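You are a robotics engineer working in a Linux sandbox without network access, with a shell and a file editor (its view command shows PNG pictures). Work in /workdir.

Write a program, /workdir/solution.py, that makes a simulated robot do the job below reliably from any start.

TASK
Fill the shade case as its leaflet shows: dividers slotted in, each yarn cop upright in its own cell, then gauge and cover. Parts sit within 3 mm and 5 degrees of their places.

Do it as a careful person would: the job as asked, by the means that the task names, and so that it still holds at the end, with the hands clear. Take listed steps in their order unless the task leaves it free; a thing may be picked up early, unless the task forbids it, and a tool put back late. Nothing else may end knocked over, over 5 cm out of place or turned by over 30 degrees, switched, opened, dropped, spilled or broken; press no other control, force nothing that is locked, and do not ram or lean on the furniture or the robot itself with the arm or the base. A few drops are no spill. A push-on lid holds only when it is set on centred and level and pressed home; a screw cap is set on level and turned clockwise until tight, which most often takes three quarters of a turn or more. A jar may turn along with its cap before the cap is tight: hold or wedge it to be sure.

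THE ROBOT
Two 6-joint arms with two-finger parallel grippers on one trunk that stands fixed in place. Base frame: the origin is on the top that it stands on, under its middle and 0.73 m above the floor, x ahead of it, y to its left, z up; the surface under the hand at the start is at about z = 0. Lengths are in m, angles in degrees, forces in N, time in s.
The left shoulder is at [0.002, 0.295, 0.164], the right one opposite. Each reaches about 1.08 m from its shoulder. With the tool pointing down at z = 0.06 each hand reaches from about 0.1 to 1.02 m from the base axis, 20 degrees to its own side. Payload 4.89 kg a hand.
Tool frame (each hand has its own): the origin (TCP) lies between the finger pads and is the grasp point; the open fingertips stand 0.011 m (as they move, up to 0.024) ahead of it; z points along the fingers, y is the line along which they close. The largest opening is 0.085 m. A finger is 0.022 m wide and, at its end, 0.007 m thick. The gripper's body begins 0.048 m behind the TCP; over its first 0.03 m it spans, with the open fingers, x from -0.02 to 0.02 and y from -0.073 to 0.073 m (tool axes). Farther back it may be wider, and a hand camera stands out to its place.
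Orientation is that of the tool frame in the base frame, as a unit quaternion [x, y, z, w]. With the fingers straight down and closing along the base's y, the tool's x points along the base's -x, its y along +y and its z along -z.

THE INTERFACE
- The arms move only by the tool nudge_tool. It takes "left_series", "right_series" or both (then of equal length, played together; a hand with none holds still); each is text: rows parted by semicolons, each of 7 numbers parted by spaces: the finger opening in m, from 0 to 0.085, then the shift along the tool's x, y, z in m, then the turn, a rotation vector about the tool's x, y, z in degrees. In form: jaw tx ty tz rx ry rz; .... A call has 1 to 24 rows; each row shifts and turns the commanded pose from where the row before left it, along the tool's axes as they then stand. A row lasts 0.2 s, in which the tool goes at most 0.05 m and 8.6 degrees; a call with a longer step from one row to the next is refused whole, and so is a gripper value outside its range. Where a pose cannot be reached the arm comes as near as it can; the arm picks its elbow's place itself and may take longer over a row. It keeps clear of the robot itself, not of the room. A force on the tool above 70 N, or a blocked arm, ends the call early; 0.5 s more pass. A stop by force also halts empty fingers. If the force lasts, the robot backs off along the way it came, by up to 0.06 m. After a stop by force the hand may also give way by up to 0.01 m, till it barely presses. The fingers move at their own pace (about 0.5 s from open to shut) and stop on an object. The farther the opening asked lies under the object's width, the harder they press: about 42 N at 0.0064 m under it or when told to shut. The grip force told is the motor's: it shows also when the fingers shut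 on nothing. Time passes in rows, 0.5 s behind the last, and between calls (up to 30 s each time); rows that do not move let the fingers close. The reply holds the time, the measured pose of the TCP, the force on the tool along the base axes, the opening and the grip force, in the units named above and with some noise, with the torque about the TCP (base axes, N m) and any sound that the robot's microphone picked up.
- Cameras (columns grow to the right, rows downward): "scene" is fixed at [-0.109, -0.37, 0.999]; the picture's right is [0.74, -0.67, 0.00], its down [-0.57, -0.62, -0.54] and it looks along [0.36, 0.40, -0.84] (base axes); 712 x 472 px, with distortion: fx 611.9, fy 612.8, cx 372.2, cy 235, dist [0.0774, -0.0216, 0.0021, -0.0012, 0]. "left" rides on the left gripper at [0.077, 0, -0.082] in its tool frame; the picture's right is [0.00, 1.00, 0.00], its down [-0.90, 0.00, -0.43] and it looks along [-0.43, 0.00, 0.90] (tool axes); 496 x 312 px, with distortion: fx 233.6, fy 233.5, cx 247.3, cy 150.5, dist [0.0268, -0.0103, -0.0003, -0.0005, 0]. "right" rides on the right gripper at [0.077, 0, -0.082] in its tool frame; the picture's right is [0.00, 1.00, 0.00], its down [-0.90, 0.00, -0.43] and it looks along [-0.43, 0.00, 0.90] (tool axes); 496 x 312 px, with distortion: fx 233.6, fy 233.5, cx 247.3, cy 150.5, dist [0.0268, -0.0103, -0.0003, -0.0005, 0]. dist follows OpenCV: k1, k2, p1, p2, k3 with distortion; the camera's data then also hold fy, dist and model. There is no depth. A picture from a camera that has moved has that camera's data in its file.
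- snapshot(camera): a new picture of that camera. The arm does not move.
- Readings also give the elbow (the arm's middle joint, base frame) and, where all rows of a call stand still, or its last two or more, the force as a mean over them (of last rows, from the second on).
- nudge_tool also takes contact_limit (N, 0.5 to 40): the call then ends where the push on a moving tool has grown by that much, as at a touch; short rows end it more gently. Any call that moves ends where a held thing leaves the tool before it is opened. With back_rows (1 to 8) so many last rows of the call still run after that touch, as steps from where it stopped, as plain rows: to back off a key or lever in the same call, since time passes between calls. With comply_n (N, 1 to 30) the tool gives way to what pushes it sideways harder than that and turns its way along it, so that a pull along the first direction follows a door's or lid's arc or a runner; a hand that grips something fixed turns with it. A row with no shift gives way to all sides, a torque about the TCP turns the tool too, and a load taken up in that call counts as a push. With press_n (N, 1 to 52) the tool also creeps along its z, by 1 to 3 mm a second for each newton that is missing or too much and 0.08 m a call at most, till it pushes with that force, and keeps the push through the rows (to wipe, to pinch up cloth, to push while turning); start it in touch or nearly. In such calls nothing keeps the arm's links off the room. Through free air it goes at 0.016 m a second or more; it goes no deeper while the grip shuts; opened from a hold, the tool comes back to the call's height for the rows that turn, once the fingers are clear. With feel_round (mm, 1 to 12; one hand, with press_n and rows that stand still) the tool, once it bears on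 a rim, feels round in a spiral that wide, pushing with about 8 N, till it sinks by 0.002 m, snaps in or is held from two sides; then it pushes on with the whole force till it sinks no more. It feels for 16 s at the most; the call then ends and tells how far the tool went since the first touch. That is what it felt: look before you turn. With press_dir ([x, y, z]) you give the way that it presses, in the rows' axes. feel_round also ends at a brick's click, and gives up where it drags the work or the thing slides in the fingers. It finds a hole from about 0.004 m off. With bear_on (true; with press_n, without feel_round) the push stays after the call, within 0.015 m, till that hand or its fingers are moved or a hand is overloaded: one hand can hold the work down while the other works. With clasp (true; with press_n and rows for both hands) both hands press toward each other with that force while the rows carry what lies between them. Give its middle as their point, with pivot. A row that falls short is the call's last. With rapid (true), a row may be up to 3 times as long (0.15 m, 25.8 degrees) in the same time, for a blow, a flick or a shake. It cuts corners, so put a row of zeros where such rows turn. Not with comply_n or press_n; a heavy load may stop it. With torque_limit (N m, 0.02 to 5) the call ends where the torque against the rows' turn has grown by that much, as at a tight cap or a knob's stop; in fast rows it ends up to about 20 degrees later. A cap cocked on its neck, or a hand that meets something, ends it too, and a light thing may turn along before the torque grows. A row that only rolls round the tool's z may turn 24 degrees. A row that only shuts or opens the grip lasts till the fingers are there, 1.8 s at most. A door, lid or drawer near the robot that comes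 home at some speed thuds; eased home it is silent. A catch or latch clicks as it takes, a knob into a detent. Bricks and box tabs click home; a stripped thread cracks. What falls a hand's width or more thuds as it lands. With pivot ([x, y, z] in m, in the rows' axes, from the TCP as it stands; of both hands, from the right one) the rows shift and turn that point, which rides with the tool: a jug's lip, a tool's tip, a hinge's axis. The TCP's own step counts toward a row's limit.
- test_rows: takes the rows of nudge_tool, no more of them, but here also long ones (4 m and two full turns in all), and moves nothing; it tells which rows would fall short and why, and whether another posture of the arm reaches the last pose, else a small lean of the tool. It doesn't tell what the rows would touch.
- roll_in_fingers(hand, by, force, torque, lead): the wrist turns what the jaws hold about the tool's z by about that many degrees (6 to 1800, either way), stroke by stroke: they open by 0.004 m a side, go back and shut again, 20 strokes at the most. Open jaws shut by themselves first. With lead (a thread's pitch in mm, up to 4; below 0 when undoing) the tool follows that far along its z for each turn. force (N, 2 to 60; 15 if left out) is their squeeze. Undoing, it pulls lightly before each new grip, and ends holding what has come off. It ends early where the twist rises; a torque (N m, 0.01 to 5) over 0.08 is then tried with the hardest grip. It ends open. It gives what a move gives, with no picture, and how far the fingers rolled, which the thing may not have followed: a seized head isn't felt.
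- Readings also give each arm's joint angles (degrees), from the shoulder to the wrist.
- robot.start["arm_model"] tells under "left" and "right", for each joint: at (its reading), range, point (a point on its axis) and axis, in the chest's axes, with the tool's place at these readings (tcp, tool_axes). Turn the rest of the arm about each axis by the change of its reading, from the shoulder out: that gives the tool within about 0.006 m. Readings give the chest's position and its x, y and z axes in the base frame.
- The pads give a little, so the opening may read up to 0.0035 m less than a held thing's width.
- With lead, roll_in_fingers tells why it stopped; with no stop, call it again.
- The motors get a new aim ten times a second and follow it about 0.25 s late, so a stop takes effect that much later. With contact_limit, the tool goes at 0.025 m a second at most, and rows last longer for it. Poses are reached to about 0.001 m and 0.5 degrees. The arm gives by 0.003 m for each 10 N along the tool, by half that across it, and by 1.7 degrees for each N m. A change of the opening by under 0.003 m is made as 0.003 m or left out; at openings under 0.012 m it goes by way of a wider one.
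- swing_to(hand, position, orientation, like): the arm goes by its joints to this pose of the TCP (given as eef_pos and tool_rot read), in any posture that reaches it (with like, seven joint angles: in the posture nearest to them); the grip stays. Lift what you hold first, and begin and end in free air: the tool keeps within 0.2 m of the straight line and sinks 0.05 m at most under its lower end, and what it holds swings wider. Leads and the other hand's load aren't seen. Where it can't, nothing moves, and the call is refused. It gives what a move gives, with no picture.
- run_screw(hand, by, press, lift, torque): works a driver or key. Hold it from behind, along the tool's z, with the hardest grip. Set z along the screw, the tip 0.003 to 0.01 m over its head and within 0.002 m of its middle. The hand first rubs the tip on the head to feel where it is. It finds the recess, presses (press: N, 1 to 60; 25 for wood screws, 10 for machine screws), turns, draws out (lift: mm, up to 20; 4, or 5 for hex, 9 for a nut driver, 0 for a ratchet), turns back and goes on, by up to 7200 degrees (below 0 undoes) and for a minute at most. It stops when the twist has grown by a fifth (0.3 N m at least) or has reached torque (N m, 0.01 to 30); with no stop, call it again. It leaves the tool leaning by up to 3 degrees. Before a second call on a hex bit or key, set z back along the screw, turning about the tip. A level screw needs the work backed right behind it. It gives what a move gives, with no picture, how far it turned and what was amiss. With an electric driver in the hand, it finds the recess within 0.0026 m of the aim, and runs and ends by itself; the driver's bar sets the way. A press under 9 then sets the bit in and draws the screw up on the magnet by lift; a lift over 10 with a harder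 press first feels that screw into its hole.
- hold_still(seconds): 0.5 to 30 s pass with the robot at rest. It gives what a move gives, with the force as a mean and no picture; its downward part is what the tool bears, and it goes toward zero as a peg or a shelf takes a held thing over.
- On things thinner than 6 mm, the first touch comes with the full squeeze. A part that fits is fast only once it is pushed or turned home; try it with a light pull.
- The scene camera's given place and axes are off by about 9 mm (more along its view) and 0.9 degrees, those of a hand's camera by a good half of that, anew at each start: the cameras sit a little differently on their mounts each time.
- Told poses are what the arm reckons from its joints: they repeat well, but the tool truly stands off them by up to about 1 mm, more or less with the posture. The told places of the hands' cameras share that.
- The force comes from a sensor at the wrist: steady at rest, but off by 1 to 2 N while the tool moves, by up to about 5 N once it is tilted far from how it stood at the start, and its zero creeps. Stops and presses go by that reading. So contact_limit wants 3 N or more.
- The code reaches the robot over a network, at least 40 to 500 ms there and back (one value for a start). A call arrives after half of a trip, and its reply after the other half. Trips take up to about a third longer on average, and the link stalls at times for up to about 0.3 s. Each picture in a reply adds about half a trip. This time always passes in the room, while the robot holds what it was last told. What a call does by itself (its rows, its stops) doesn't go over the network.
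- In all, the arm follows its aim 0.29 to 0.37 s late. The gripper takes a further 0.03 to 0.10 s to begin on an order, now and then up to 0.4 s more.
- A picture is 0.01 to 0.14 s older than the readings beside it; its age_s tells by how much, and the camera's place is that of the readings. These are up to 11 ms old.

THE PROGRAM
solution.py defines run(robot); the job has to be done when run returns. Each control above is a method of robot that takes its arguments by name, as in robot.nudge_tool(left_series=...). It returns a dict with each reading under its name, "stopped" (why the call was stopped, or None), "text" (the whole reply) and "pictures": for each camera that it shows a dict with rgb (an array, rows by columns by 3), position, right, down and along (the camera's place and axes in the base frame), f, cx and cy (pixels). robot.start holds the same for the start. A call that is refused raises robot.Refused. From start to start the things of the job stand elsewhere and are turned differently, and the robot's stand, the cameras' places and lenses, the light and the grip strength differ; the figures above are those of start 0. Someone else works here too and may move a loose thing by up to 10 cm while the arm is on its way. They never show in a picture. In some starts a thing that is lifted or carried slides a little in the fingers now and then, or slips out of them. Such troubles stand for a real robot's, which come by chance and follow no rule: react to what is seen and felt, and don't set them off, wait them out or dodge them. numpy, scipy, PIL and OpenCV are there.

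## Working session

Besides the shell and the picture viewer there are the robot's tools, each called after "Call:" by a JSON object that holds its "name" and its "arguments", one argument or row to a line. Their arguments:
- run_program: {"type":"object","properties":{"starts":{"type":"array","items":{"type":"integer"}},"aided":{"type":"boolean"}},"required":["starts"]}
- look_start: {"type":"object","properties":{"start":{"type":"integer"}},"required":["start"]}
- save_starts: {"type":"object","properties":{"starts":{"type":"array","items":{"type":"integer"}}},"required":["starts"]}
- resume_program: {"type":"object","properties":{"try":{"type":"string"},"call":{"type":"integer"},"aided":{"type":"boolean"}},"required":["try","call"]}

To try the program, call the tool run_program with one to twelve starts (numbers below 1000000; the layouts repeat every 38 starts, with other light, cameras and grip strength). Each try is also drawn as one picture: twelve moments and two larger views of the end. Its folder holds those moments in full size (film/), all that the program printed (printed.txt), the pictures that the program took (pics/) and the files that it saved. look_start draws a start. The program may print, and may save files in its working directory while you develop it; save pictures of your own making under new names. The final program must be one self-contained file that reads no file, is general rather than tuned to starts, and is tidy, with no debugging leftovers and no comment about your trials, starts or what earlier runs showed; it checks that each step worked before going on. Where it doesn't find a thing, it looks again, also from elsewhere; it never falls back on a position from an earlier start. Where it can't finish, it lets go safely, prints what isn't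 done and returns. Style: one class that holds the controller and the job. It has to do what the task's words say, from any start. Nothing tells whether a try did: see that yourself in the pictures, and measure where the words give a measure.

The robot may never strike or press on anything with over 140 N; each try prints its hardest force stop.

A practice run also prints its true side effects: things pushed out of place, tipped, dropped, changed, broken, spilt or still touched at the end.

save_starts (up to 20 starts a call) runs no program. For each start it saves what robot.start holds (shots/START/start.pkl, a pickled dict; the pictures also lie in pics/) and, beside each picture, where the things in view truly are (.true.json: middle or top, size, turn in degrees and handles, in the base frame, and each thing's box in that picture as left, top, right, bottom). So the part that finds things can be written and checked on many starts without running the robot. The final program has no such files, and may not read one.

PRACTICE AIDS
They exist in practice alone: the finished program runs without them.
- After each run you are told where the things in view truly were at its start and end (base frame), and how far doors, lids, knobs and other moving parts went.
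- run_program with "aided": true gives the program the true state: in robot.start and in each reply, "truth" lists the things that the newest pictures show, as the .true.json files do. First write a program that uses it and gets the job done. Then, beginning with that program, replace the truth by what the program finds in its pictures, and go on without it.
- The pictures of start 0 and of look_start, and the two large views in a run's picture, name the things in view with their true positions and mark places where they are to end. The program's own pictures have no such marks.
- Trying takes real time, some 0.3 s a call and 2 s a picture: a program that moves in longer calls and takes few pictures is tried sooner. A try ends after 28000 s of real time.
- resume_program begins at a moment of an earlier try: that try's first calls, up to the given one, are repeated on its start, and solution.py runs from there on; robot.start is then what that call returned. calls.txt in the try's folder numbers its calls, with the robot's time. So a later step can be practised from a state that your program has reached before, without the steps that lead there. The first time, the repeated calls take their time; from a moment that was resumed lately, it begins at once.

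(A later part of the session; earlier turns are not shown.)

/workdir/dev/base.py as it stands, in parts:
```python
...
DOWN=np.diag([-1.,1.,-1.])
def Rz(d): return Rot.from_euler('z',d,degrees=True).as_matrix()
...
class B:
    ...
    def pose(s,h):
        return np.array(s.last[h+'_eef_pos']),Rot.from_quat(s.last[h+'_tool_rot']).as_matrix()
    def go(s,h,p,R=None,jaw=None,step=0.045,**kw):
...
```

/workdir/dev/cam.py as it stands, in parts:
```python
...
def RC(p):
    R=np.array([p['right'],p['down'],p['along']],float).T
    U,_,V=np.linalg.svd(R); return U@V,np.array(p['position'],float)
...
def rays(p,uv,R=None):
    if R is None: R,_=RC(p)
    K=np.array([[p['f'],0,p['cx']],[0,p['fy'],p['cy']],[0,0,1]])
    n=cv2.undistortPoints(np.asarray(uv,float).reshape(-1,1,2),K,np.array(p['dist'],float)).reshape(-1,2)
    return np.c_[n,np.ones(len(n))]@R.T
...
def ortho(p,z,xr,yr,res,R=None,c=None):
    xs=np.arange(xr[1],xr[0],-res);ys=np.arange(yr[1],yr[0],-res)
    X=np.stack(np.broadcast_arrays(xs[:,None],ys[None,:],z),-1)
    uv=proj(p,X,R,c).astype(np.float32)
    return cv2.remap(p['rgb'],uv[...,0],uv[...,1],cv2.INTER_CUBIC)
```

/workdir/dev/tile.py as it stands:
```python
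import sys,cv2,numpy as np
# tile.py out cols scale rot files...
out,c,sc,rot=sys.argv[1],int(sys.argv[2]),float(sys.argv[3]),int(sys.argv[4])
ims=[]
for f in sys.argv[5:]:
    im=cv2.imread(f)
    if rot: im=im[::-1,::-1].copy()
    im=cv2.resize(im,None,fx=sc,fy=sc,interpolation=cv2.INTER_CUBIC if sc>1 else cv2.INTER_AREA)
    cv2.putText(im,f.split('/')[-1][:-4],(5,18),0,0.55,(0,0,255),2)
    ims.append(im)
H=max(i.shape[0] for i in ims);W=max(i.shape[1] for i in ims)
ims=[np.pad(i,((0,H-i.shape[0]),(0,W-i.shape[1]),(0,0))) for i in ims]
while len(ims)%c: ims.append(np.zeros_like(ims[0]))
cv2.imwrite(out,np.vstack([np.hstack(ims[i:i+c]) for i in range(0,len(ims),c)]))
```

Call:
{"name": "run_program", "arguments": {
  "starts": [0]
}}

```text
start 0: the program ran to its end; ended at 93 s after 75 calls; force stops 0; side effects: none; picture: runs/005_start0/film.png
truly, at the start (base frame, m): long divider middle [0.225, 0.37, 0.026], turned -90.0 degrees; long divider middle [0.275, 0.37, 0.026], turned -90.0 degrees; short divider middle [0.42, -0.07, 0.026], turned 0.0 degrees; short divider middle [0.42, -0.11, 0.026], turned 0.0 degrees; short divider middle [0.42, -0.15, 0.026], turned 0.0 degrees; red yarn cop middle [0.402, -0.405, 0.018], turned -1.0 degrees; pink yarn cop middle [0.202, -0.013, 0.044], turned 88.0 degrees; orange yarn cop middle [0.491, -0.263, 0.044], turned -149.0 degrees; yellow yarn cop middle [0.434, -0.221, 0.044], turned -90.0 degrees; green yarn cop middle [0.28, -0.339, 0.044], turned 48.0 degrees; teal yarn cop middle [0.375, -0.276, 0.044], turned -100.0 degrees; blue yarn cop middle [0.296, -0.084, 0.044], turned 159.0 degrees; purple yarn cop middle [0.229, -0.272, 0.044], turned 177.0 degrees; white yarn cop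 middle [0.524, 0.003, 0.044], turned 31.0 degrees; grey yarn cop middle [0.298, -0.157, 0.044], turned -118.0 degrees; brown yarn cop middle [0.498, -0.203, 0.044], turned -12.0 degrees
truly, at the end (base frame, m): long divider middle [0.225, 0.37, 0.026], turned -90.0 degrees; long divider middle [0.275, 0.37, 0.026], turned -90.0 degrees; short divider middle [0.42, -0.07, 0.026], turned 0.0 degrees; short divider middle [0.42, -0.11, 0.026], turned 0.0 degrees; short divider middle [0.42, -0.15, 0.026], turned 0.0 degrees; pink yarn cop middle [0.202, -0.013, 0.044], turned 88.0 degrees; orange yarn cop middle [0.491, -0.263, 0.044], turned -149.0 degrees; yellow yarn cop middle [0.434, -0.221, 0.044], turned -90.0 degrees; green yarn cop middle [0.28, -0.339, 0.044], turned 48.0 degrees; teal yarn cop middle [0.375, -0.276, 0.044], turned -100.0 degrees; blue yarn cop middle [0.296, -0.084, 0.044], turned 159.0 degrees; purple yarn cop middle [0.229, -0.272, 0.044], turned 177.0 degrees; white yarn cop middle [0.524, 0.003, 0.044], turned 31.0 degrees; grey yarn cop middle [0.298, -0.157, 0.044], turned -118.0 degrees; brown yarn cop middle [0.498, -0.203, 0.044], turned -12.0 degrees; brass wraps gauge middle [0.33, 0.39, 0.032], turned -90.0 degrees
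.3] [ -4.75  20.38 -90.17] pics [] t 36.1 [16.5, -51.4, 0.0, 157.2, 121.1, 94.6, 16.1]
left err [0.3 0.3 0.3] [-0.11  0.11  0.  ] pics [] t 38.1 [-13.3, -31.9, 0.0, 126.7, 94.8, 89.9, -13.3]
left err [-0.8  0.5 -0.7] [-0.34  0.    0.11] pics [] t 39.5 [-18.5, -19.6, 0.0, 120.5, 100.7, 89.7, -18.5]
left err [-0.6 -0.3 -0. ] [ 0.3   0.06 -0.08] pics [] t 41.6 [-4.1, -21.6, 0.0, 126.0, 111.8, 96.9, 40.4]
left err [ 0.  -0.4 -0.8] [ 0.08  0.31 -0.01] pics [] t 43.8 [1.9, -6.9, 0.0, 113.3, 106.0, 100.3, 92.0]
left err [0.2 0.5 0.7] [-0.34  0.34  0.23] pics [] t 47.1 [-3.2, -29.3, 0.0, 125.5, 96.6, 89.7, -3.0]
right err [-0.6  0.7 -0.3] [-0.15 -0.26  0.09] pics [] t 50.2 [16.2, -0.6, 0.0, 126.6, 128.9, 80.7, -73.6]
right err [ 0.2 -0.6  0.7] [-0.22  0.18 -0.19] pics [] t 51.7 [2.7, -21.8, 0.0, 151.0, 131.1, 59.9, -86.6]
right err [-0.5  0.2 -0.4] [-0.37 -0.21  0.31] pics [] t 55.4 [43.9, 17.7, 0.0, 91.8, 101.9, 83.2, 43.2]
right err [ 0.1 -0.7 -0.6] [ 0.47  0.07 -0.33] pics [] t 57.6 [46.3, 14.7, 0.0, 102.2, 117.0, 89.6, 1.6]
right err [0.1 0.8 0.4] [-0.18 -0.22  0.23] pics [] t 59.7 [49.5, 21.6, 0.0, 90.8, 104.7, 96.7, -40.2]
right err [-0.   0.  -0.2] [-0.11  0.04 -0.03] pics [] t 61.8 [44.7, 16.4, 0.0, 99.9, 116.4, 90.0, -90.3]
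right err [0.2 0.5 0.7] [ 0.11 -0.02 -0.01] pics [] t 66.1 [52.7, 13.7, 0.0, 106.4, 126.3, 97.9, 52.3]
right err [-0.5 -0.7 -0.2] [-0.3  -0.12 -0.03] pics [] t 68.3 [48.1, 17.5, 0.0, 98.2, 115.4, 89.9, 93.2]
right err [-0.4  0.  -0.4] [0.23 0.34 0.11] pics [] t 70.4 [29.8, -9.9, 0.0, 113.5, 104.1, 90.0, 29.7]
left err [-0.3  0.3 -0.2] [ 0.23 -0.34  0.34] pics [] t 71.7 [15.7, -20.1, 0.0, 120.5, 100.0, 90.1, 16.1]
right err [ 0.1 -0.3  0.1] [-0.23  0.14  0.24] pics [] t 75.2 [22.7, -9.1, 0.0, 129.5, 159.8, 33.7, -45.7]
left err [ 0.3 -0.5 -0.5] [-0.08 -0.24 -0.65] pics [] t 78.5 [15.7, -20.0, 0.0, 120.5, 100.4, 90.1, -74.9]
left err [-0.5  0.4  0.4] [0.24 0.08 0.16] pics [] t 80.3 [15.5, -20.5, 0.0, 120.8, 100.5, 90.0, -74.4]
left err [ 0.2 -0.3 -0.8] [0. 0. 0.] pics [] t 81.4 [15.6, -20.3, 0.0, 120.8, 100.7, 90.0, -74.3]
left err [-0.3  0.2  0.2] [0.32 0.16 0.16] pics [] t 82.7 [15.5, -20.5, 0.0, 120.8, 100.6, 89.9, -74.4]
left err [1.  0.4 0.1] [-0.08 -0.08 -0.  ] pics [] t 83.6 [15.4, -20.3, 0.0, 120.7, 100.6, 90.0, -74.4]
right err [-0.1  0.1  0.9] [-0.11 -0.34 -0.34] pics [] t 87.6 [29.7, -9.5, 0.0, 112.7, 103.0, 89.9, 30.0]
right err [ 0.3 -0.5 -0.6] [-0.01 -0.11  0.22] pics [] t 92.3 [14.3, -15.3, 0.0, 121.6, 65.9, 57.8, -148.1]
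```

```bash
cd /workdir; R=runs/005_start0; grep -n -B1 -A1 STOP $R/printed.txt; head -22 $R/printed.txt | cut -c1-150; python3 dev/tile.py dev/v/t.png 3 1.2 1 $R/L??.png $R/R00.png;  python3 dev/tile.py dev/v/t2.png 3 1.2 1 $R/[DVSGFP]*.png
```

```text
left err [-0.6  0.7  0.5] [-0.21  0.13 -0.25] pics [] t 1.9 [27.8, -1.5, 0.0, 113.7, 103.4, 85.2, 27.3]
left err [ 0.6 -0.2 -0.4] [ 0.15 -0.07  0.39] pics [] t 3.2 [23.0, 12.9, 0.0, 105.5, 95.0, 80.6, 21.3]
left err [-0.3  0.8  0.8] [-0.23 -0.13  0.02] pics [] t 5.4 [36.3, -7.9, 0.0, 130.0, 130.2, 95.6, 35.9]
left err [ 0.1 -0.3 -0.4] [ 0.11 -0.04 -0.18] pics [] t 7.5 [29.7, -4.8, 0.0, 123.7, 118.9, 90.1, -15.4]
left err [-0.5 -0.4 -0. ] [ 0.09  0.02 -0.07] pics [] t 9.6 [35.2, 2.0, 0.0, 115.8, 112.0, 98.2, -54.4]
left err [ 0.2  0.3 -0.2] [-0.04  0.11 -0.08] pics [] t 11.7 [27.8, -2.4, 0.0, 121.4, 118.9, 89.9, -107.3]
left err [ 0.4 -0.5 -0.3] [-0.23  0.23  0.23] pics [] t 13.8 [29.2, -0.4, 0.0, 119.4, 118.8, 90.1, -150.7]
left err [ 0.1  0.8 -0.5] [0.38 0.21 0.15] pics [] t 17.3 [36.7, 7.8, 0.0, 118.4, 114.4, 106.1, -51.6]
left err [-0.3 -0.3  0. ] [-0.07 -0.11 -0.09] pics [] t 18.9 [45.2, 18.2, 0.0, 104.1, 107.6, 104.0, -43.1]
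left err [0.3 0.2 0.5] [ 0.04 -0.28 -0.23] pics [] t 22.2 [26.4, 8.0, 0.0, 117.9, 107.7, 81.2, 24.8]
left err [-0.4  0.   0.1] [-0.13  0.32  0.28] pics [] t 24.5 [32.7, -2.3, 0.0, 121.3, 119.2, 90.2, 78.0]
left err [-0.1  0.1 -0.3] [-0.08 -0.08 -0.08] pics [] t 26.7 [32.2, -0.5, 0.0, 119.6, 119.2, 90.0, 122.1]
left err [ 1.  -0.5  0.1] [ 0.11 -0.23  0.  ] pics [] t 30.0 [26.7, 8.1, 0.0, 119.6, 127.5, 90.0, 26.7]
left err [-0.8  0.2 -0.2] [-0.09  0.54  0.14] pics [] t 31.9 [54.7, -12.2, 0.0, 141.7, 145.1, 110.6, 51.9]
left err [   7.1 -119.    15.2] [-0.35  6.44 -0.08] pics [] t 33.9 [16.1, -52.4, 0.0, 157.5, 121.0, 94.1, 15.3]
left err [-110.2 -139.    14.9] [-0.34 16.44 -0.11] pics [] t 35.0 [16.2, -52.2, 0.0, 157.5, 121.1, 94.2, 15.5]
left err [ -25.5 -126.4  -12.3] [ -4.75  20.38 -90.17] pics [] t 36.1 [16.5, -51.4, 0.0, 157.2, 121.1, 94.6, 16.1]
left err [0.3 0.3 0.3] [-0.11  0.11  0.  ] pics [] t 38.1 [-13.3, -31.9, 0.0, 126.7, 94.8, 89.9, -13.3]
left err [-0.8  0.5 -0.7] [-0.34  0.    0.11] pics [] t 39.5 [-18.5, -19.6, 0.0, 120.5, 100.7, 89.7, -18.5]
left err [-0.6 -0.3 -0. ] [ 0.3   0.06 -0.08] pics [] t 41.6 [-4.1, -21.6, 0.0, 126.0, 111.8, 96.9, 40.4]
left err [ 0.  -0.4 -0.8] [ 0.08  0.31 -0.01] pics [] t 43.8 [1.9, -6.9, 0.0, 113.3, 106.0, 100.3, 92.0]
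left err [0.2 0.5 0.7] [-0.34  0.34  0.23] pics [] t 47.1 [-3.2, -29.3, 0.0, 125.5, 96.6, 89.7, -3.0]
```

View /workdir/dev/v/t.png

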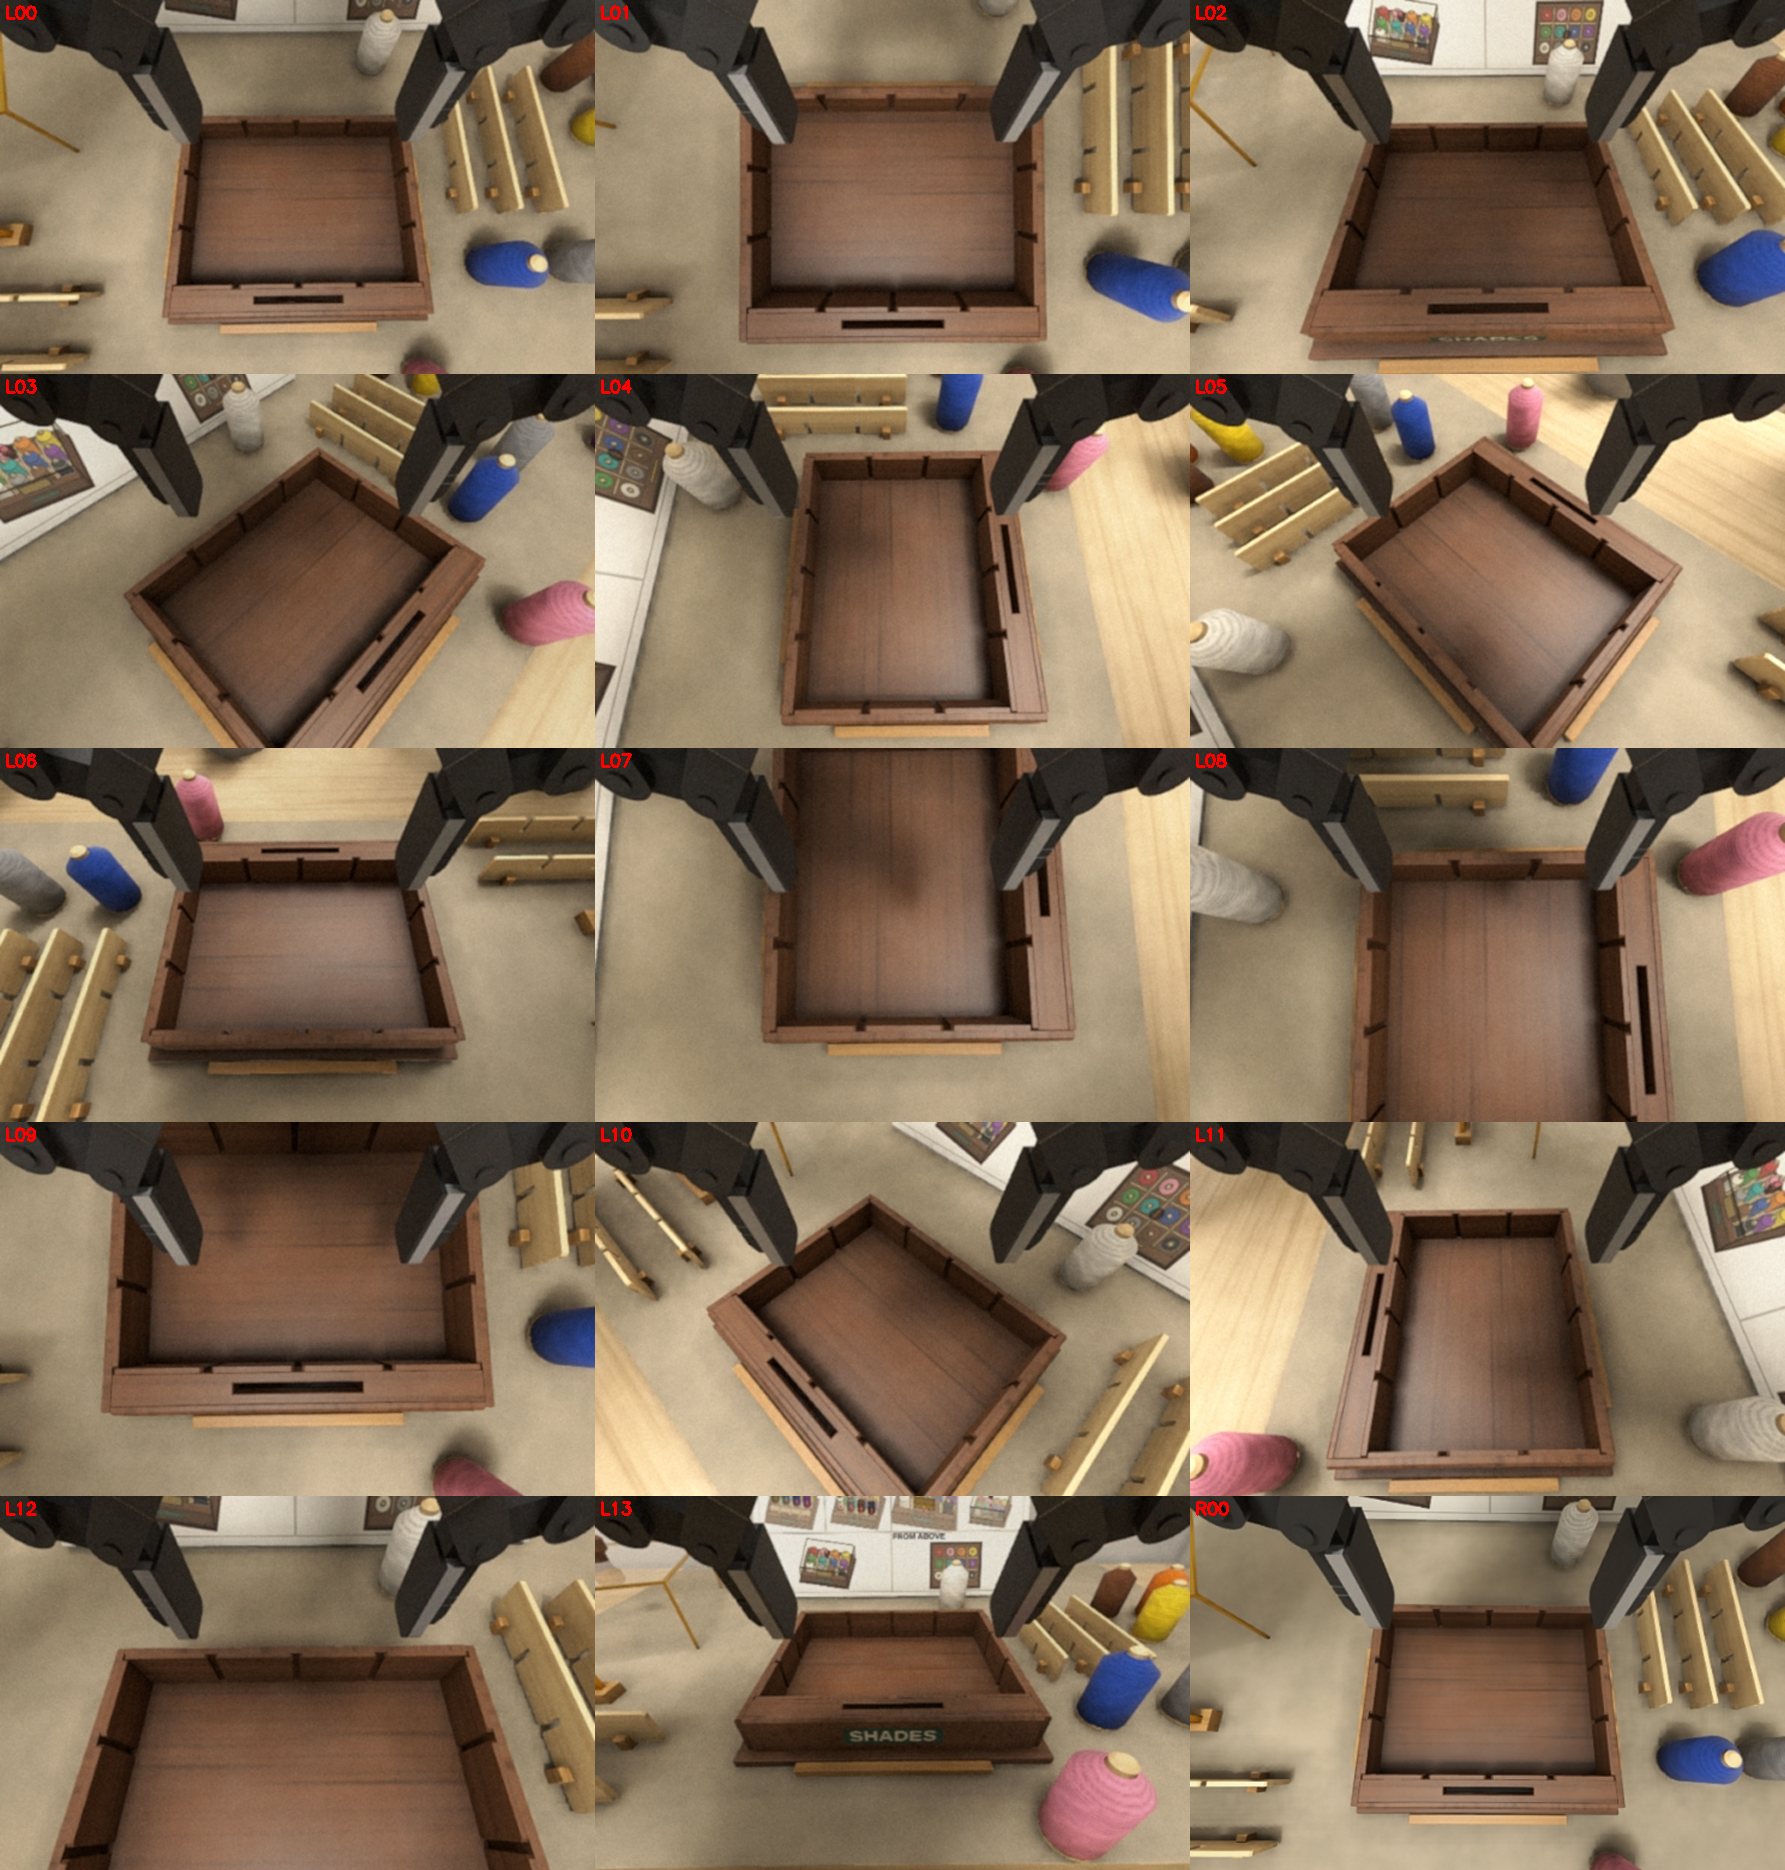

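View /workdir/dev/v/t2.png

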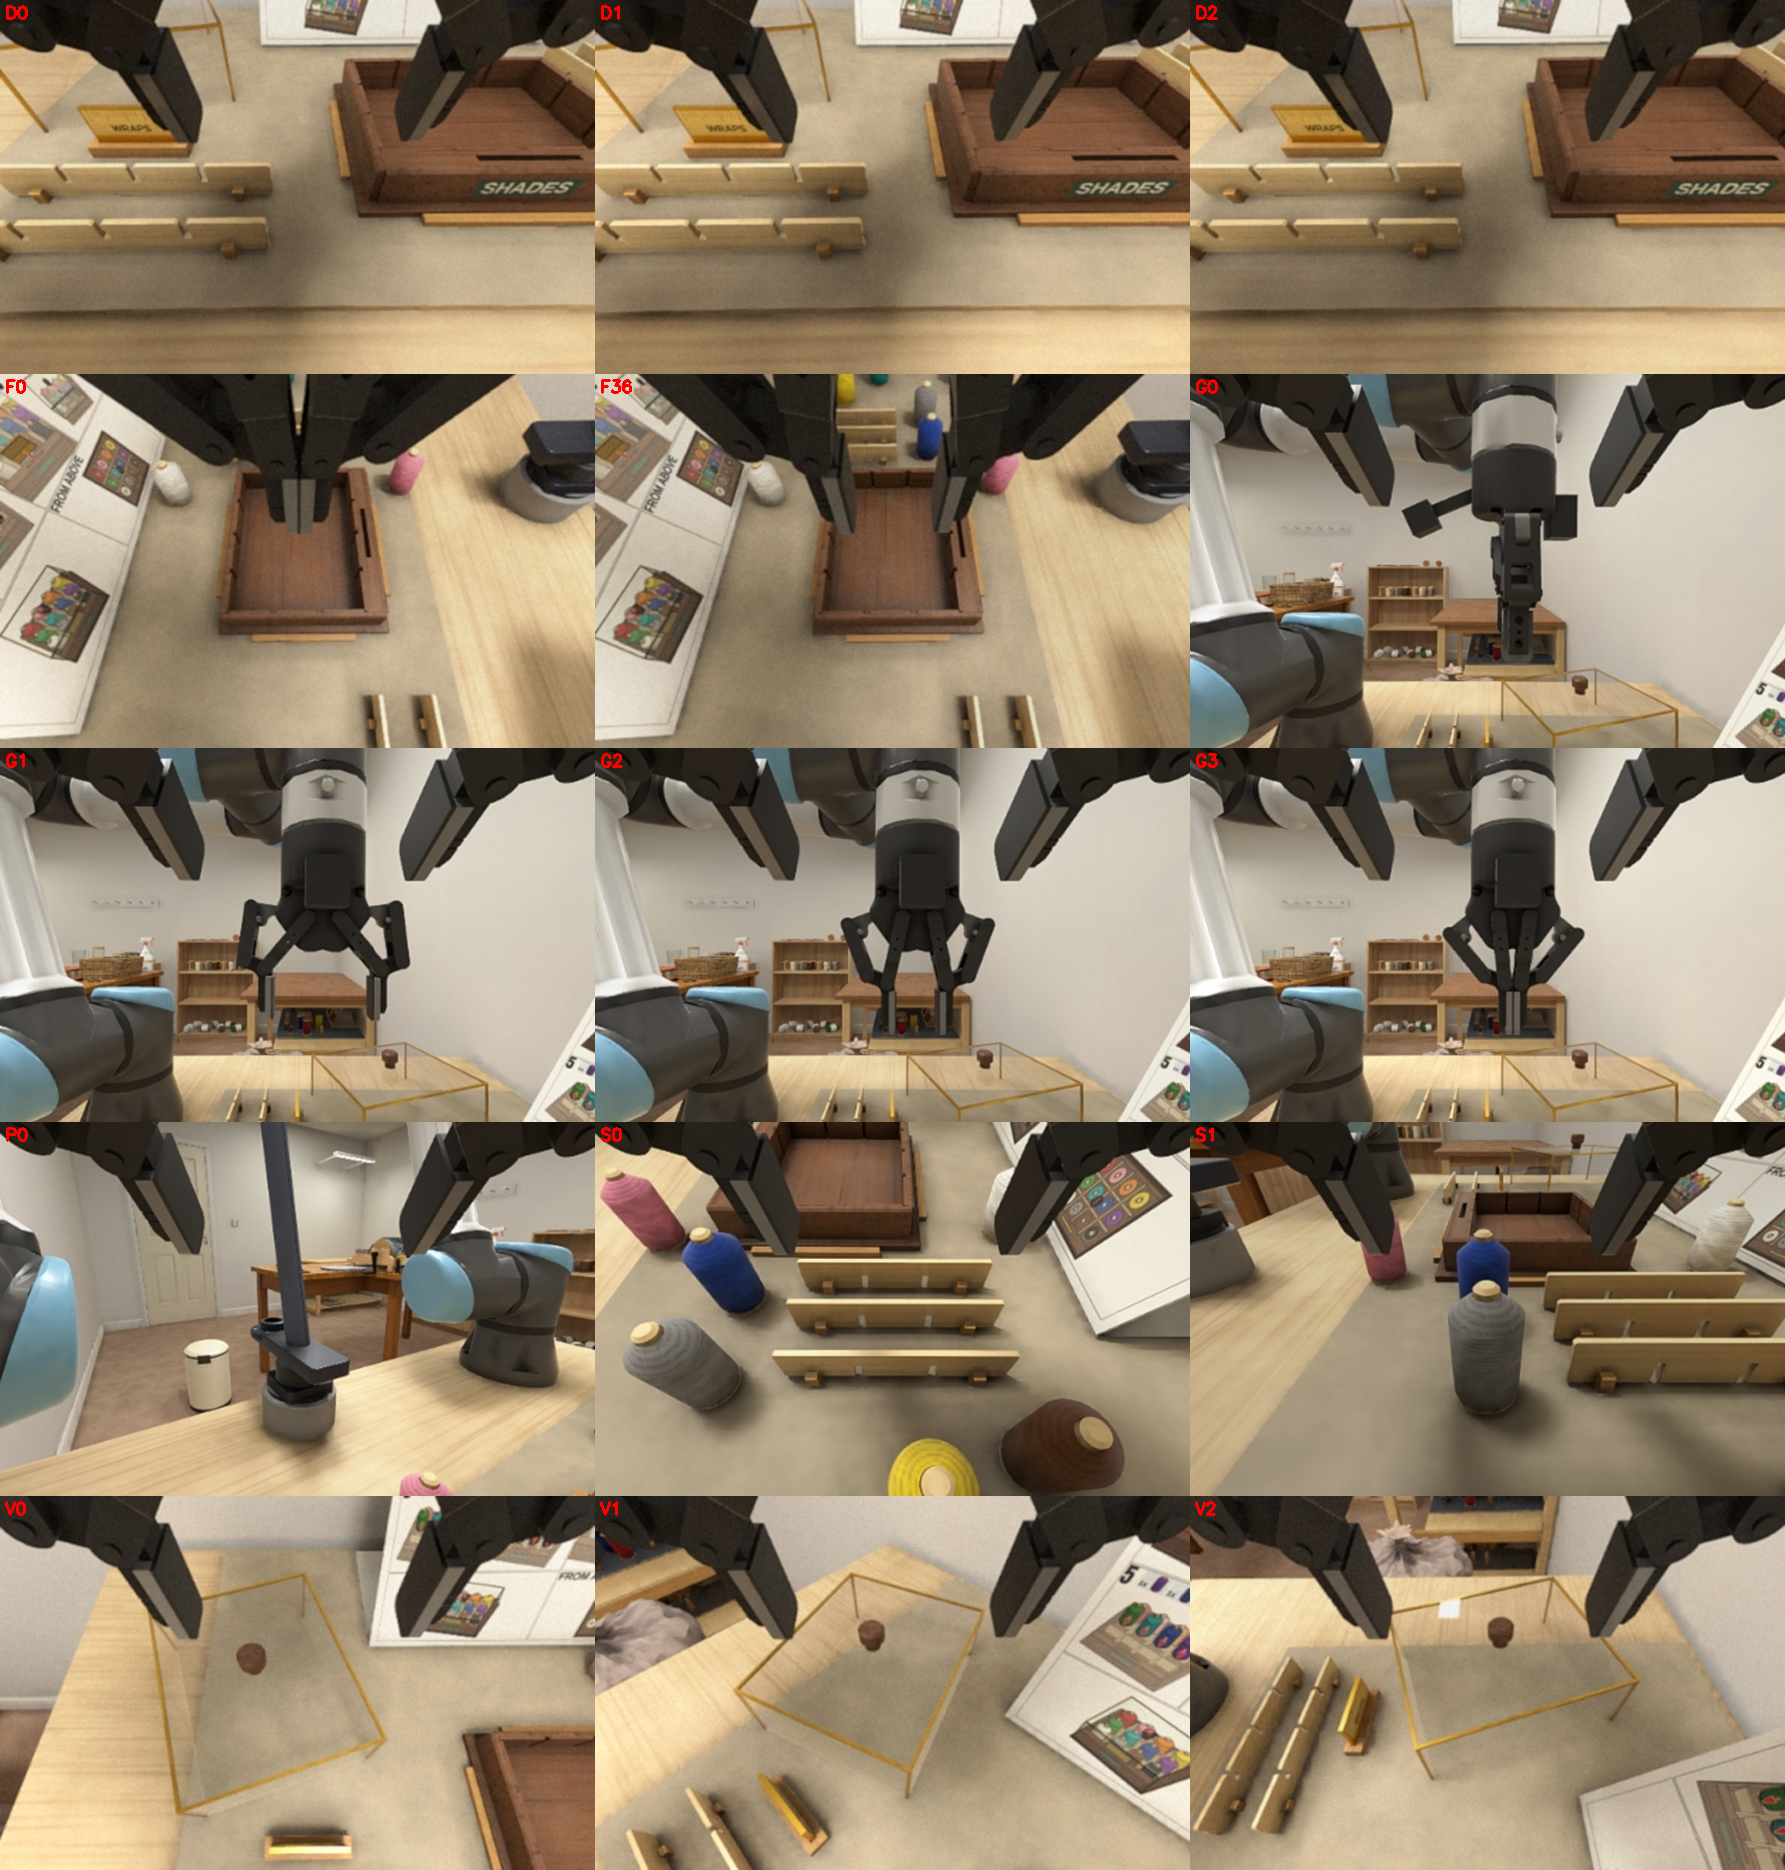

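```bash
cd /workdir; cat > dev/ba.py <<'E'
import sys,glob; sys.path.insert(0,'dev')
from cam import *
from scipy.spatial.transform import Rotation as Rot
from scipy.optimize import least_squares
def corr(p,m):
    R,c=RC(p); return R@Rot.from_rotvec(m[3:]).as_matrix(), c+R@m[:3]
def fingermask():
    m=np.full((312,496),255,np.uint8)
    cv2.fillPoly(m,[np.array([[0,245],[90,250],[135,190],[175,190],[175,312],[0,312]]),np.array([[496,245],[410,250],[365,190],[320,190],[320,312],[496,312]])],0)
    return m
def tri(Rs,cs,ds):
    A=0;b=0
    for c,d in zip(cs,ds):
        d=d/np.linalg.norm(d,axis=1,keepdims=True)
        P=np.eye(3)-d[:,:,None]*d[:,None,:]; A=A+P; b=b+P@c
    return np.linalg.solve(A+1e-9*np.eye(3),b[...,None])[...,0]
def calib(P):
    sift=cv2.SIFT_create(contrastThreshold=0.015)
    F=[]
    for p in P:
        g=cv2.cvtColor(p['rgb'],cv2.COLOR_RGB2GRAY)
        k,d=sift.detectAndCompute(g,fingermask()); F.append((np.array([a.pt for a in k])-0.25,d))
    pairs=[]
    for i in range(len(P)):
        for j in range(i):
            ms=[a for a,b in cv2.BFMatcher().knnMatch(F[i][1],F[j][1],k=2) if a.distance<0.75*b.distance]
            if len(ms)<8: continue
            ni=rays(P[i],F[i][0][[a.queryIdx for a in ms]],np.eye(3)); nj=rays(P[j],F[j][0][[a.trainIdx for a in ms]],np.eye(3))
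            if np.linalg.norm(P[i]['position']-P[j]['position'])>0.03: pairs.append((i,j,ni,nj))
    def res(m,keep=None):
        T=[corr(p,m) for p in P]; out=[]
        for i,j,ni,nj in pairs:
            di=ni@T[i][0].T;dj=nj@T[j][0].T; t=T[j][1]-T[i][1]
            a=np.cross(t,dj);b=np.cross(di,t)
            e=(di*a).sum(1)/np.sqrt(((a@T[i][0])[:,:2]**2).sum(1)+((b@T[j][0])[:,:2]**2).sum(1))
            out.append(e*233)
        return np.concatenate(out)
    m=np.zeros(6)
    for sc in (5,2,0.7,0.4):
        m=least_squares(res,m,loss='cauchy',f_scale=sc,x_scale=0.005).x
    e=res(m); print(len(e),np.median(abs(e)),m[:3]*1000,np.degrees(m[3:]))
    return m
if __name__=='__main__':
    ld=lambda g:[pickle.load(open(f,'rb'))['pic'] for f in sorted(glob.glob(g))]
    L=ld('runs/005_start0/L*.pkl');R=ld('runs/005_start0/R*.pkl')
    mL=calib(L);mR=calib(R+ld('runs/005_start0/S*.pkl')+ld('runs/004_start0/e*.pkl'))
    calib(ld('runs/004_start0/[a-d]*.pkl'))
    mL=calib(L+ld('runs/004_start0/[a-d]*.pkl')+ld('runs/005_start0/V*.pkl'))
    pickle.dump(dict(left=mL,right=mR),open('dev/m0.pkl','wb'))
E
time python3 dev/ba.py
```

```text
3610 16.039820625842793 [ 0.6082447   0.02582237 -5.20767625] [-0.29880574  0.04657089  0.73374778]
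1250 21.054269377317606 [ 2.44114131 -3.49425037 -3.7890984 ] [ 0.00441162 -0.29483498  0.03548637]
7983 0.3870820263509947 [ 1.80450643  2.11401887 -7.19123429] [-0.0785009  -0.17757181  0.53189414]
21133 15.585429495934582 [ 1.2944659   0.72481054 -5.50930866] [-0.16234    -0.10008442  0.56576116]
real	0m13.052s
user	0m20.499s
sys	0m0.549s
```

```bash
cd /workdir; cat > dev/o2.py <<'E'
import sys,glob; sys.path.insert(0,'dev')
from ba import *
m=np.r_[np.array([1.3,0.7,-5.5])/1000,np.radians([-0.16,-0.1,0.56])]
ims=[]
for n in ('L01','L04','L06','L11'):
    p=pickle.load(open(f'runs/005_start0/{n}.pkl','rb'))['pic']
    R,c=corr(p,m)
    res=0.0003
    o=ortho(p,0.047,(0.25,0.47),(-0.04,0.22),res,R,c).copy()
    o=(255*(o/255.)**0.7).astype(np.uint8)
    for x in np.arange(0.26,0.47,0.02): 
        v=int((0.47-x)/res); cv2.line(o,(0,v),(12,v),(0,0,255),1); cv2.putText(o,'%.2f'%x,(14,v+4),0,0.4,(0,0,255),1)
    for y in np.arange(-0.02,0.22,0.02): 
        u=int((0.22-y)/res); cv2.line(o,(u,0),(u,12),(0,0,255),1); cv2.putText(o,'%.2f'%y,(u-14,24),0,0.4,(0,0,255),1)
    ims.append(o)
cv2.imwrite('dev/v/t.png',np.vstack([np.hstack(ims[i:i+2]) for i in (0,2)])[...,::-1])
E
python3 dev/o2.py
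```

```text
(no output)
```

View /workdir/dev/v/t.png

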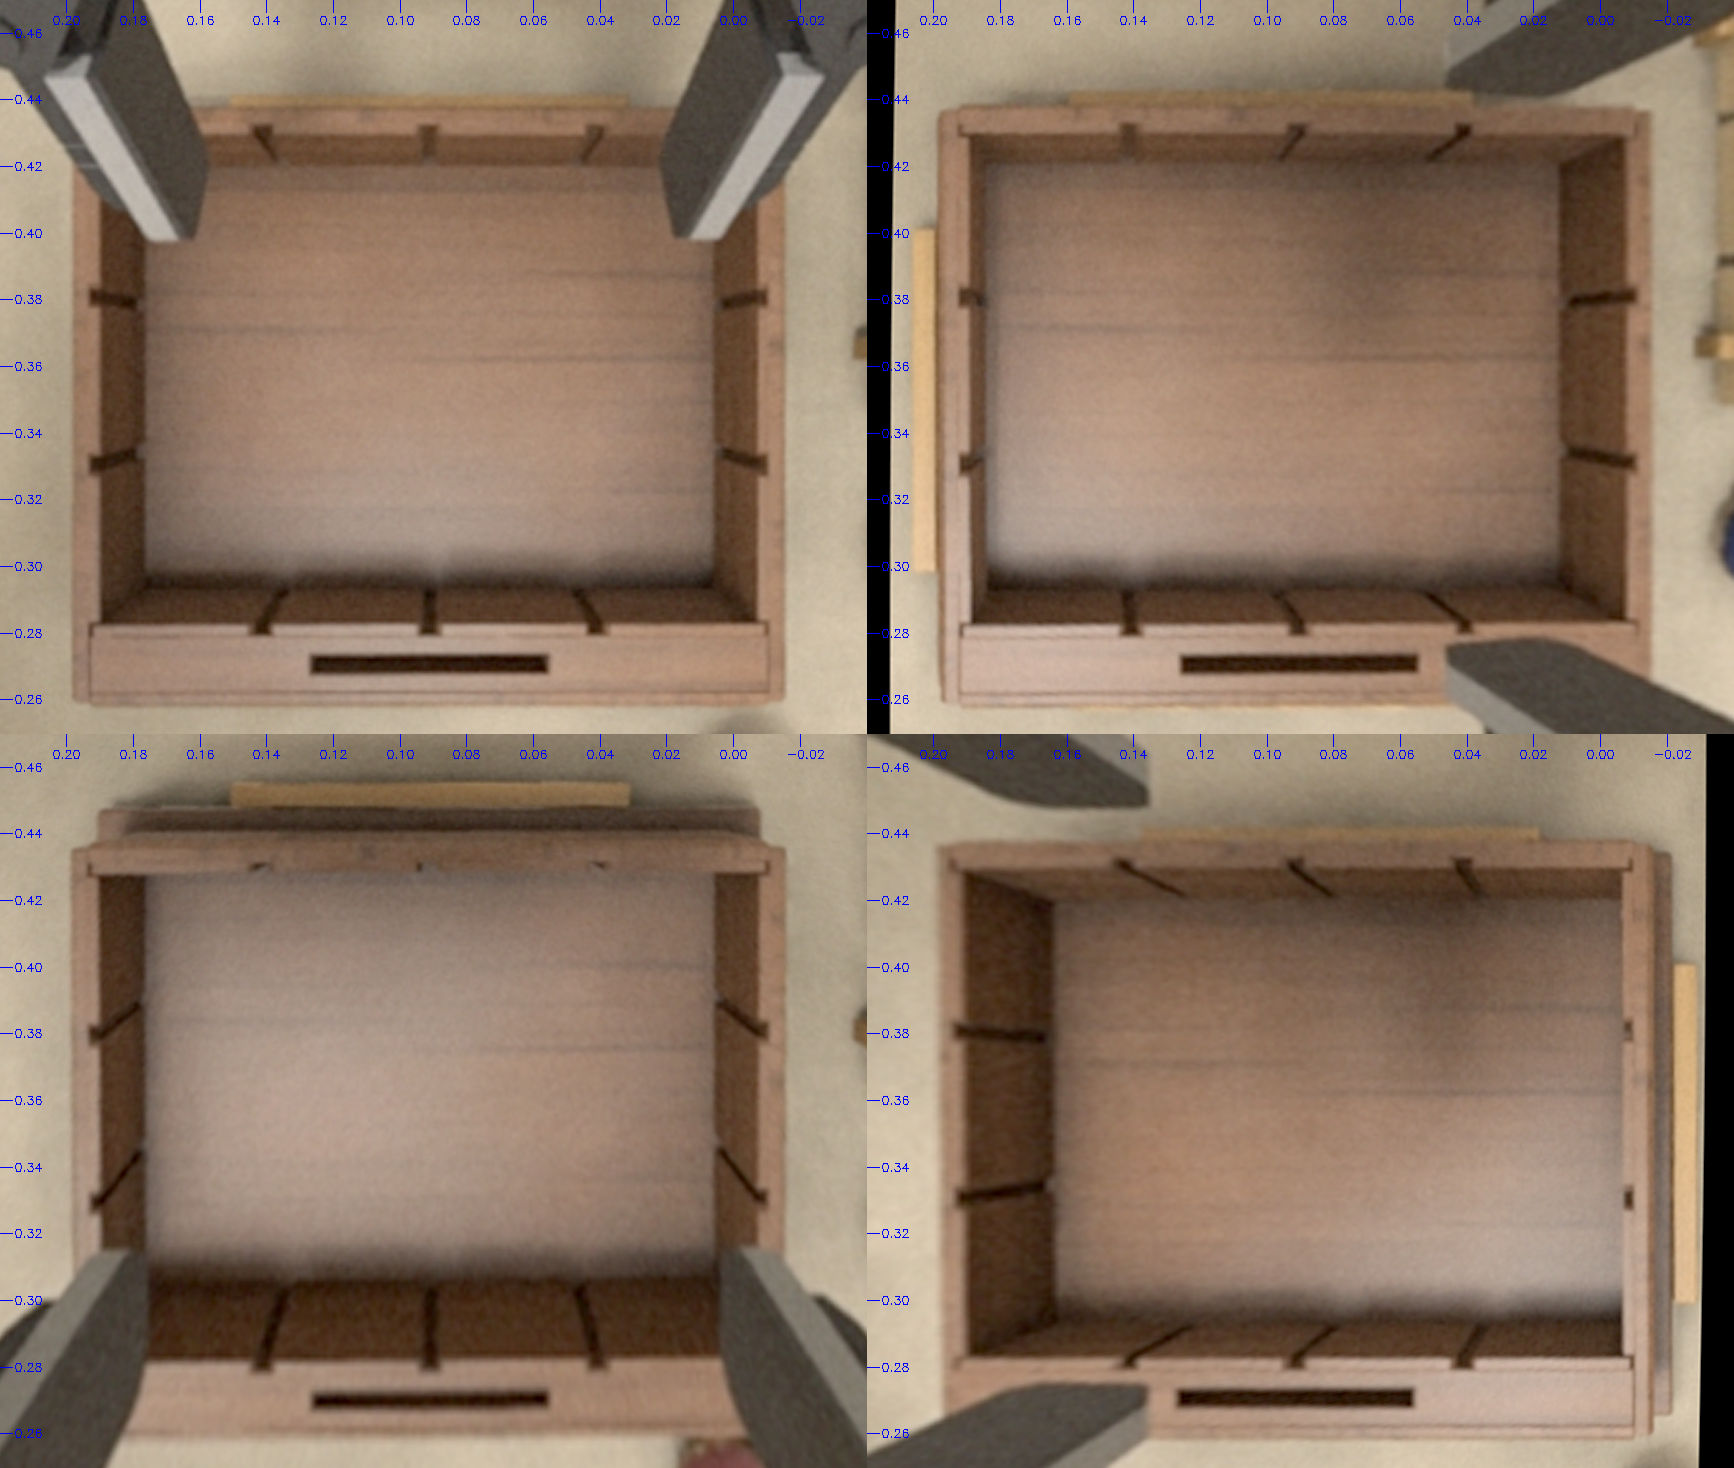

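```bash
cd /workdir; cat dev/base.py > solution.py; cat >> solution.py <<'E'
def run(robot):
    b=B(robot)
    h='left'
    b.go(h,[0.36,0.09,0.15],Rz(-90)@DOWN)
    p0,R0=b.pose(h)
    def show(t):
        p,R=b.pose(h); print(t,np.round(R0.T@(p-p0)*1000,1),np.round(np.degrees(Rot.from_matrix(R0.T@R).as_rotvec()),2),b.last['left_wrist_force'],b.last['left_wrist_torque'],b.last['clock'])
    def n(row,k=1,**kw):
        b.last=robot.nudge_tool(left_series=';'.join(['0.085 '+row]*k),**kw); show(row+' x%d %s'%(k,kw))
    for i in range(2): b.last=robot.hold_still(seconds=0.5); show('hold')
    for i in range(4): n('0 0 0 0 0 0')
    for i in range(5): n('0 0.0002 0 0 0 0')
    for i in range(4): n('0 0.001 0 0 0 0')
    for i in range(4): n('0 0 0 0 0 0.1')
    for i in range(4): n('0 0 0.005 0 0 0')
    for i in range(3): n('0 0 -0.002 0 0 0',5)
    for i in range(3): n('0 0 0.002 0 0 0',5,contact_limit=5)
    for i in range(2): n('0 0 -0.02 0 0 0')
    for i in range(2): n('0 0 0.02 0 0 0',contact_limit=5)
    for i in range(2): b.last=robot.hold_still(seconds=0.5); show('hold')
    for i in range(3): n('0 0 0 0 0 0',3)
    print(b.last['text'])
    b.go(h,[0.35,0.33,0.2],DOWN)
    def test(h,pts,R):
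        p,Rc=b.pose(h); rows=[]
        for q in pts:
            rows.append(' '.join('%.5f'%v for v in [0.085,*(Rc.T@(np.array(q)-p)),*np.degrees(Rot.from_matrix(Rc.T@R).as_rotvec())])); p=np.array(q);Rc=R
        t=time.time(); r=robot.test_rows(**{h+'_series':';'.join(rows)}); print(pts,{k:v for k,v in r.items() if k!='truth'},time.time()-t)
    test('left',[[0.225,0.37,0.15],[0.225,0.37,0.05]],Rz(-90)@DOWN)
    test('left',[[0.225,0.37,0.15],[0.225,0.37,0.05]],Rz(90)@DOWN)
    test('left',[[0.275,0.37,0.15],[0.275,0.37,0.05]],Rz(90)@DOWN)
    test('left',[[0.176,0.27,0.15],[0.176,0.27,0.05]],Rz(-90)@DOWN)
    test('left',[[0.176,0.27,0.15],[0.176,0.27,0.05]],Rz(90)@DOWN)
    test('left',[[0.3,0.0,0.15],[0.12,-0.1,0.15],[0.12,-0.1,0.05]],DOWN)
    test('right',[[0.3,-0.1,0.15],[0.12,0.0,0.15],[0.12,0.0,0.04]],DOWN)
    test('right',[[0.3,-0.1,0.15],[0.12,0.0,0.15],[0.12,0.0,0.04]],Rz(180)@DOWN)
    test('right',[[0.3,-0.3,0.15],[0.173,-0.395,0.15],[0.173,-0.395,0.06]],DOWN)
E
```

```text
(no output)
```

Call:
{"name": "run_program", "arguments": {
  "starts": [0],
  "aided": true
}}

```text
start 0: the program ran to its end; ended at 51 s after 49 calls; force stops 0; side effects: none; picture: runs/006_start0/film.png
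truly, at the start (base frame, m): long divider middle [0.225, 0.37, 0.026], turned -90.0 degrees; long divider middle [0.275, 0.37, 0.026], turned -90.0 degrees; short divider middle [0.42, -0.07, 0.026], turned 0.0 degrees; short divider middle [0.42, -0.11, 0.026], turned 0.0 degrees; short divider middle [0.42, -0.15, 0.026], turned 0.0 degrees; red yarn cop middle [0.402, -0.405, 0.018], turned -1.0 degrees; pink yarn cop middle [0.202, -0.013, 0.044], turned 88.0 degrees; orange yarn cop middle [0.491, -0.263, 0.044], turned -149.0 degrees; yellow yarn cop middle [0.434, -0.221, 0.044], turned -90.0 degrees; green yarn cop middle [0.28, -0.339, 0.044], turned 48.0 degrees; teal yarn cop middle [0.375, -0.276, 0.044], turned -100.0 degrees; blue yarn cop middle [0.296, -0.084, 0.044], turned 159.0 degrees; purple yarn cop middle [0.229, -0.272, 0.044], turned 177.0 degrees; white yarn cop middle [0.524, 0.003, 0.044], turned 31.0 degrees; grey yarn cop middle [0.298, -0.157, 0.044], turned -118.0 degrees; brown yarn cop middle [0.498, -0.203, 0.044], turned -12.0 degrees
truly, at the end (base frame, m): long divider middle [0.225, 0.37, 0.026], turned -90.0 degrees; long divider middle [0.275, 0.37, 0.026], turned -90.0 degrees; short divider middle [0.42, -0.07, 0.026], turned 0.0 degrees; short divider middle [0.42, -0.11, 0.026], turned 0.0 degrees; short divider middle [0.42, -0.15, 0.026], turned 0.0 degrees; red yarn cop middle [0.402, -0.405, 0.018], turned -1.0 degrees; pink yarn cop middle [0.202, -0.013, 0.044], turned 88.0 degrees; orange yarn cop middle [0.491, -0.263, 0.044], turned -149.0 degrees; yellow yarn cop middle [0.434, -0.221, 0.044], turned -90.0 degrees; green yarn cop middle [0.28, -0.339, 0.044], turned 48.0 degrees; teal yarn cop middle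 [0.375, -0.276, 0.044], turned -100.0 degrees; blue yarn cop middle [0.296, -0.084, 0.044], turned 159.0 degrees; purple yarn cop middle [0.229, -0.272, 0.044], turned 177.0 degrees; white yarn cop middle [0.524, 0.003, 0.044], turned 31.0 degrees; grey yarn cop middle [0.298, -0.157, 0.044], turned -118.0 degrees; brown yarn cop middle [0.498, -0.203, 0.044], turned -12.0 degrees
he base axes)", 'left hand would fall short': "row 2 (row 2: the arm would meet the robot's body; short by 0.006 m and 0.0 degrees; no clear posture reaches the last pose from here; it does with the tool turned by [-11.0, 11.0, 0.0] degrees about the base axes)", 'pictures': {}} 0.26513147354125977
[[0.176, 0.27, 0.15], [0.176, 0.27, 0.05]] {'stopped': None, 'text': "left hand would fall short: row 1, 2 (row 1: the arm would meet the robot's body; short by 0.037 m and 18.0 degrees; no clear posture reaches the last pose from here; it does with the tool turned by [11.0, 11.0, 0.0] degrees about the base axes)", 'left hand would fall short': "row 1, 2 (row 1: the arm would meet the robot's body; short by 0.037 m and 18.0 degrees; no clear posture reaches the last pose from here; it does with the tool turned by [11.0, 11.0, 0.0] degrees about the base axes)", 'pictures': {}} 0.2821354866027832
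[[0.176, 0.27, 0.15], [0.176, 0.27, 0.05]] {'stopped': None, 'text': "left hand would fall short: row 1, 2 (row 1: the arm would meet the robot's body; short by 0.038 m and 18.0 degrees; no clear posture reaches the last pose from here; it does with the tool turned by [11.0, 11.0, 0.0] degrees about the base axes)", 'left hand would fall short': "row 1, 2 (row 1: the arm would meet the robot's body; short by 0.038 m and 18.0 degrees; no clear posture reaches the last pose from here; it does with the tool turned by [11.0, 11.0, 0.0] degrees about the base axes)", 'pictures': {}} 0.4061119556427002
[[0.3, 0.0, 0.15], [0.12, -0.1, 0.15], [0.12, -0.1, 0.05]] {'stopped': None, 'text': 'every row is in reach', 'every row is in reach': '', 'pictures': {}} 0.21414566040039062
[[0.3, -0.1, 0.15], [0.12, 0.0, 0.15], [0.12, 0.0, 0.04]] {'stopped': None, 'text': 'every row is in reach', 'every row is in reach': '', 'pictures': {}} 0.21213579177856445
[[0.3, -0.1, 0.15], [0.12, 0.0, 0.15], [0.12, 0.0, 0.04]] {'stopped': None, 'text': 'every row is in reach', 'every row is in reach': '', 'pictures': {}} 0.20202326774597168
[[0.3, -0.3, 0.15], [0.173, -0.395, 0.15], [0.173, -0.395, 0.06]] {'stopped': None, 'text': "right hand would fall short: row 2, 3 (row 2: the arm would meet the robot's body; short by 0.067 m and 0.0 degrees; no clear posture reaches the last pose from here)", 'right hand would fall short': "row 2, 3 (row 2: the arm would meet the robot's body; short by 0.067 m and 0.0 degrees; no clear posture reaches the last pose from here)", 'pictures': {}} 0.2955493927001953
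```

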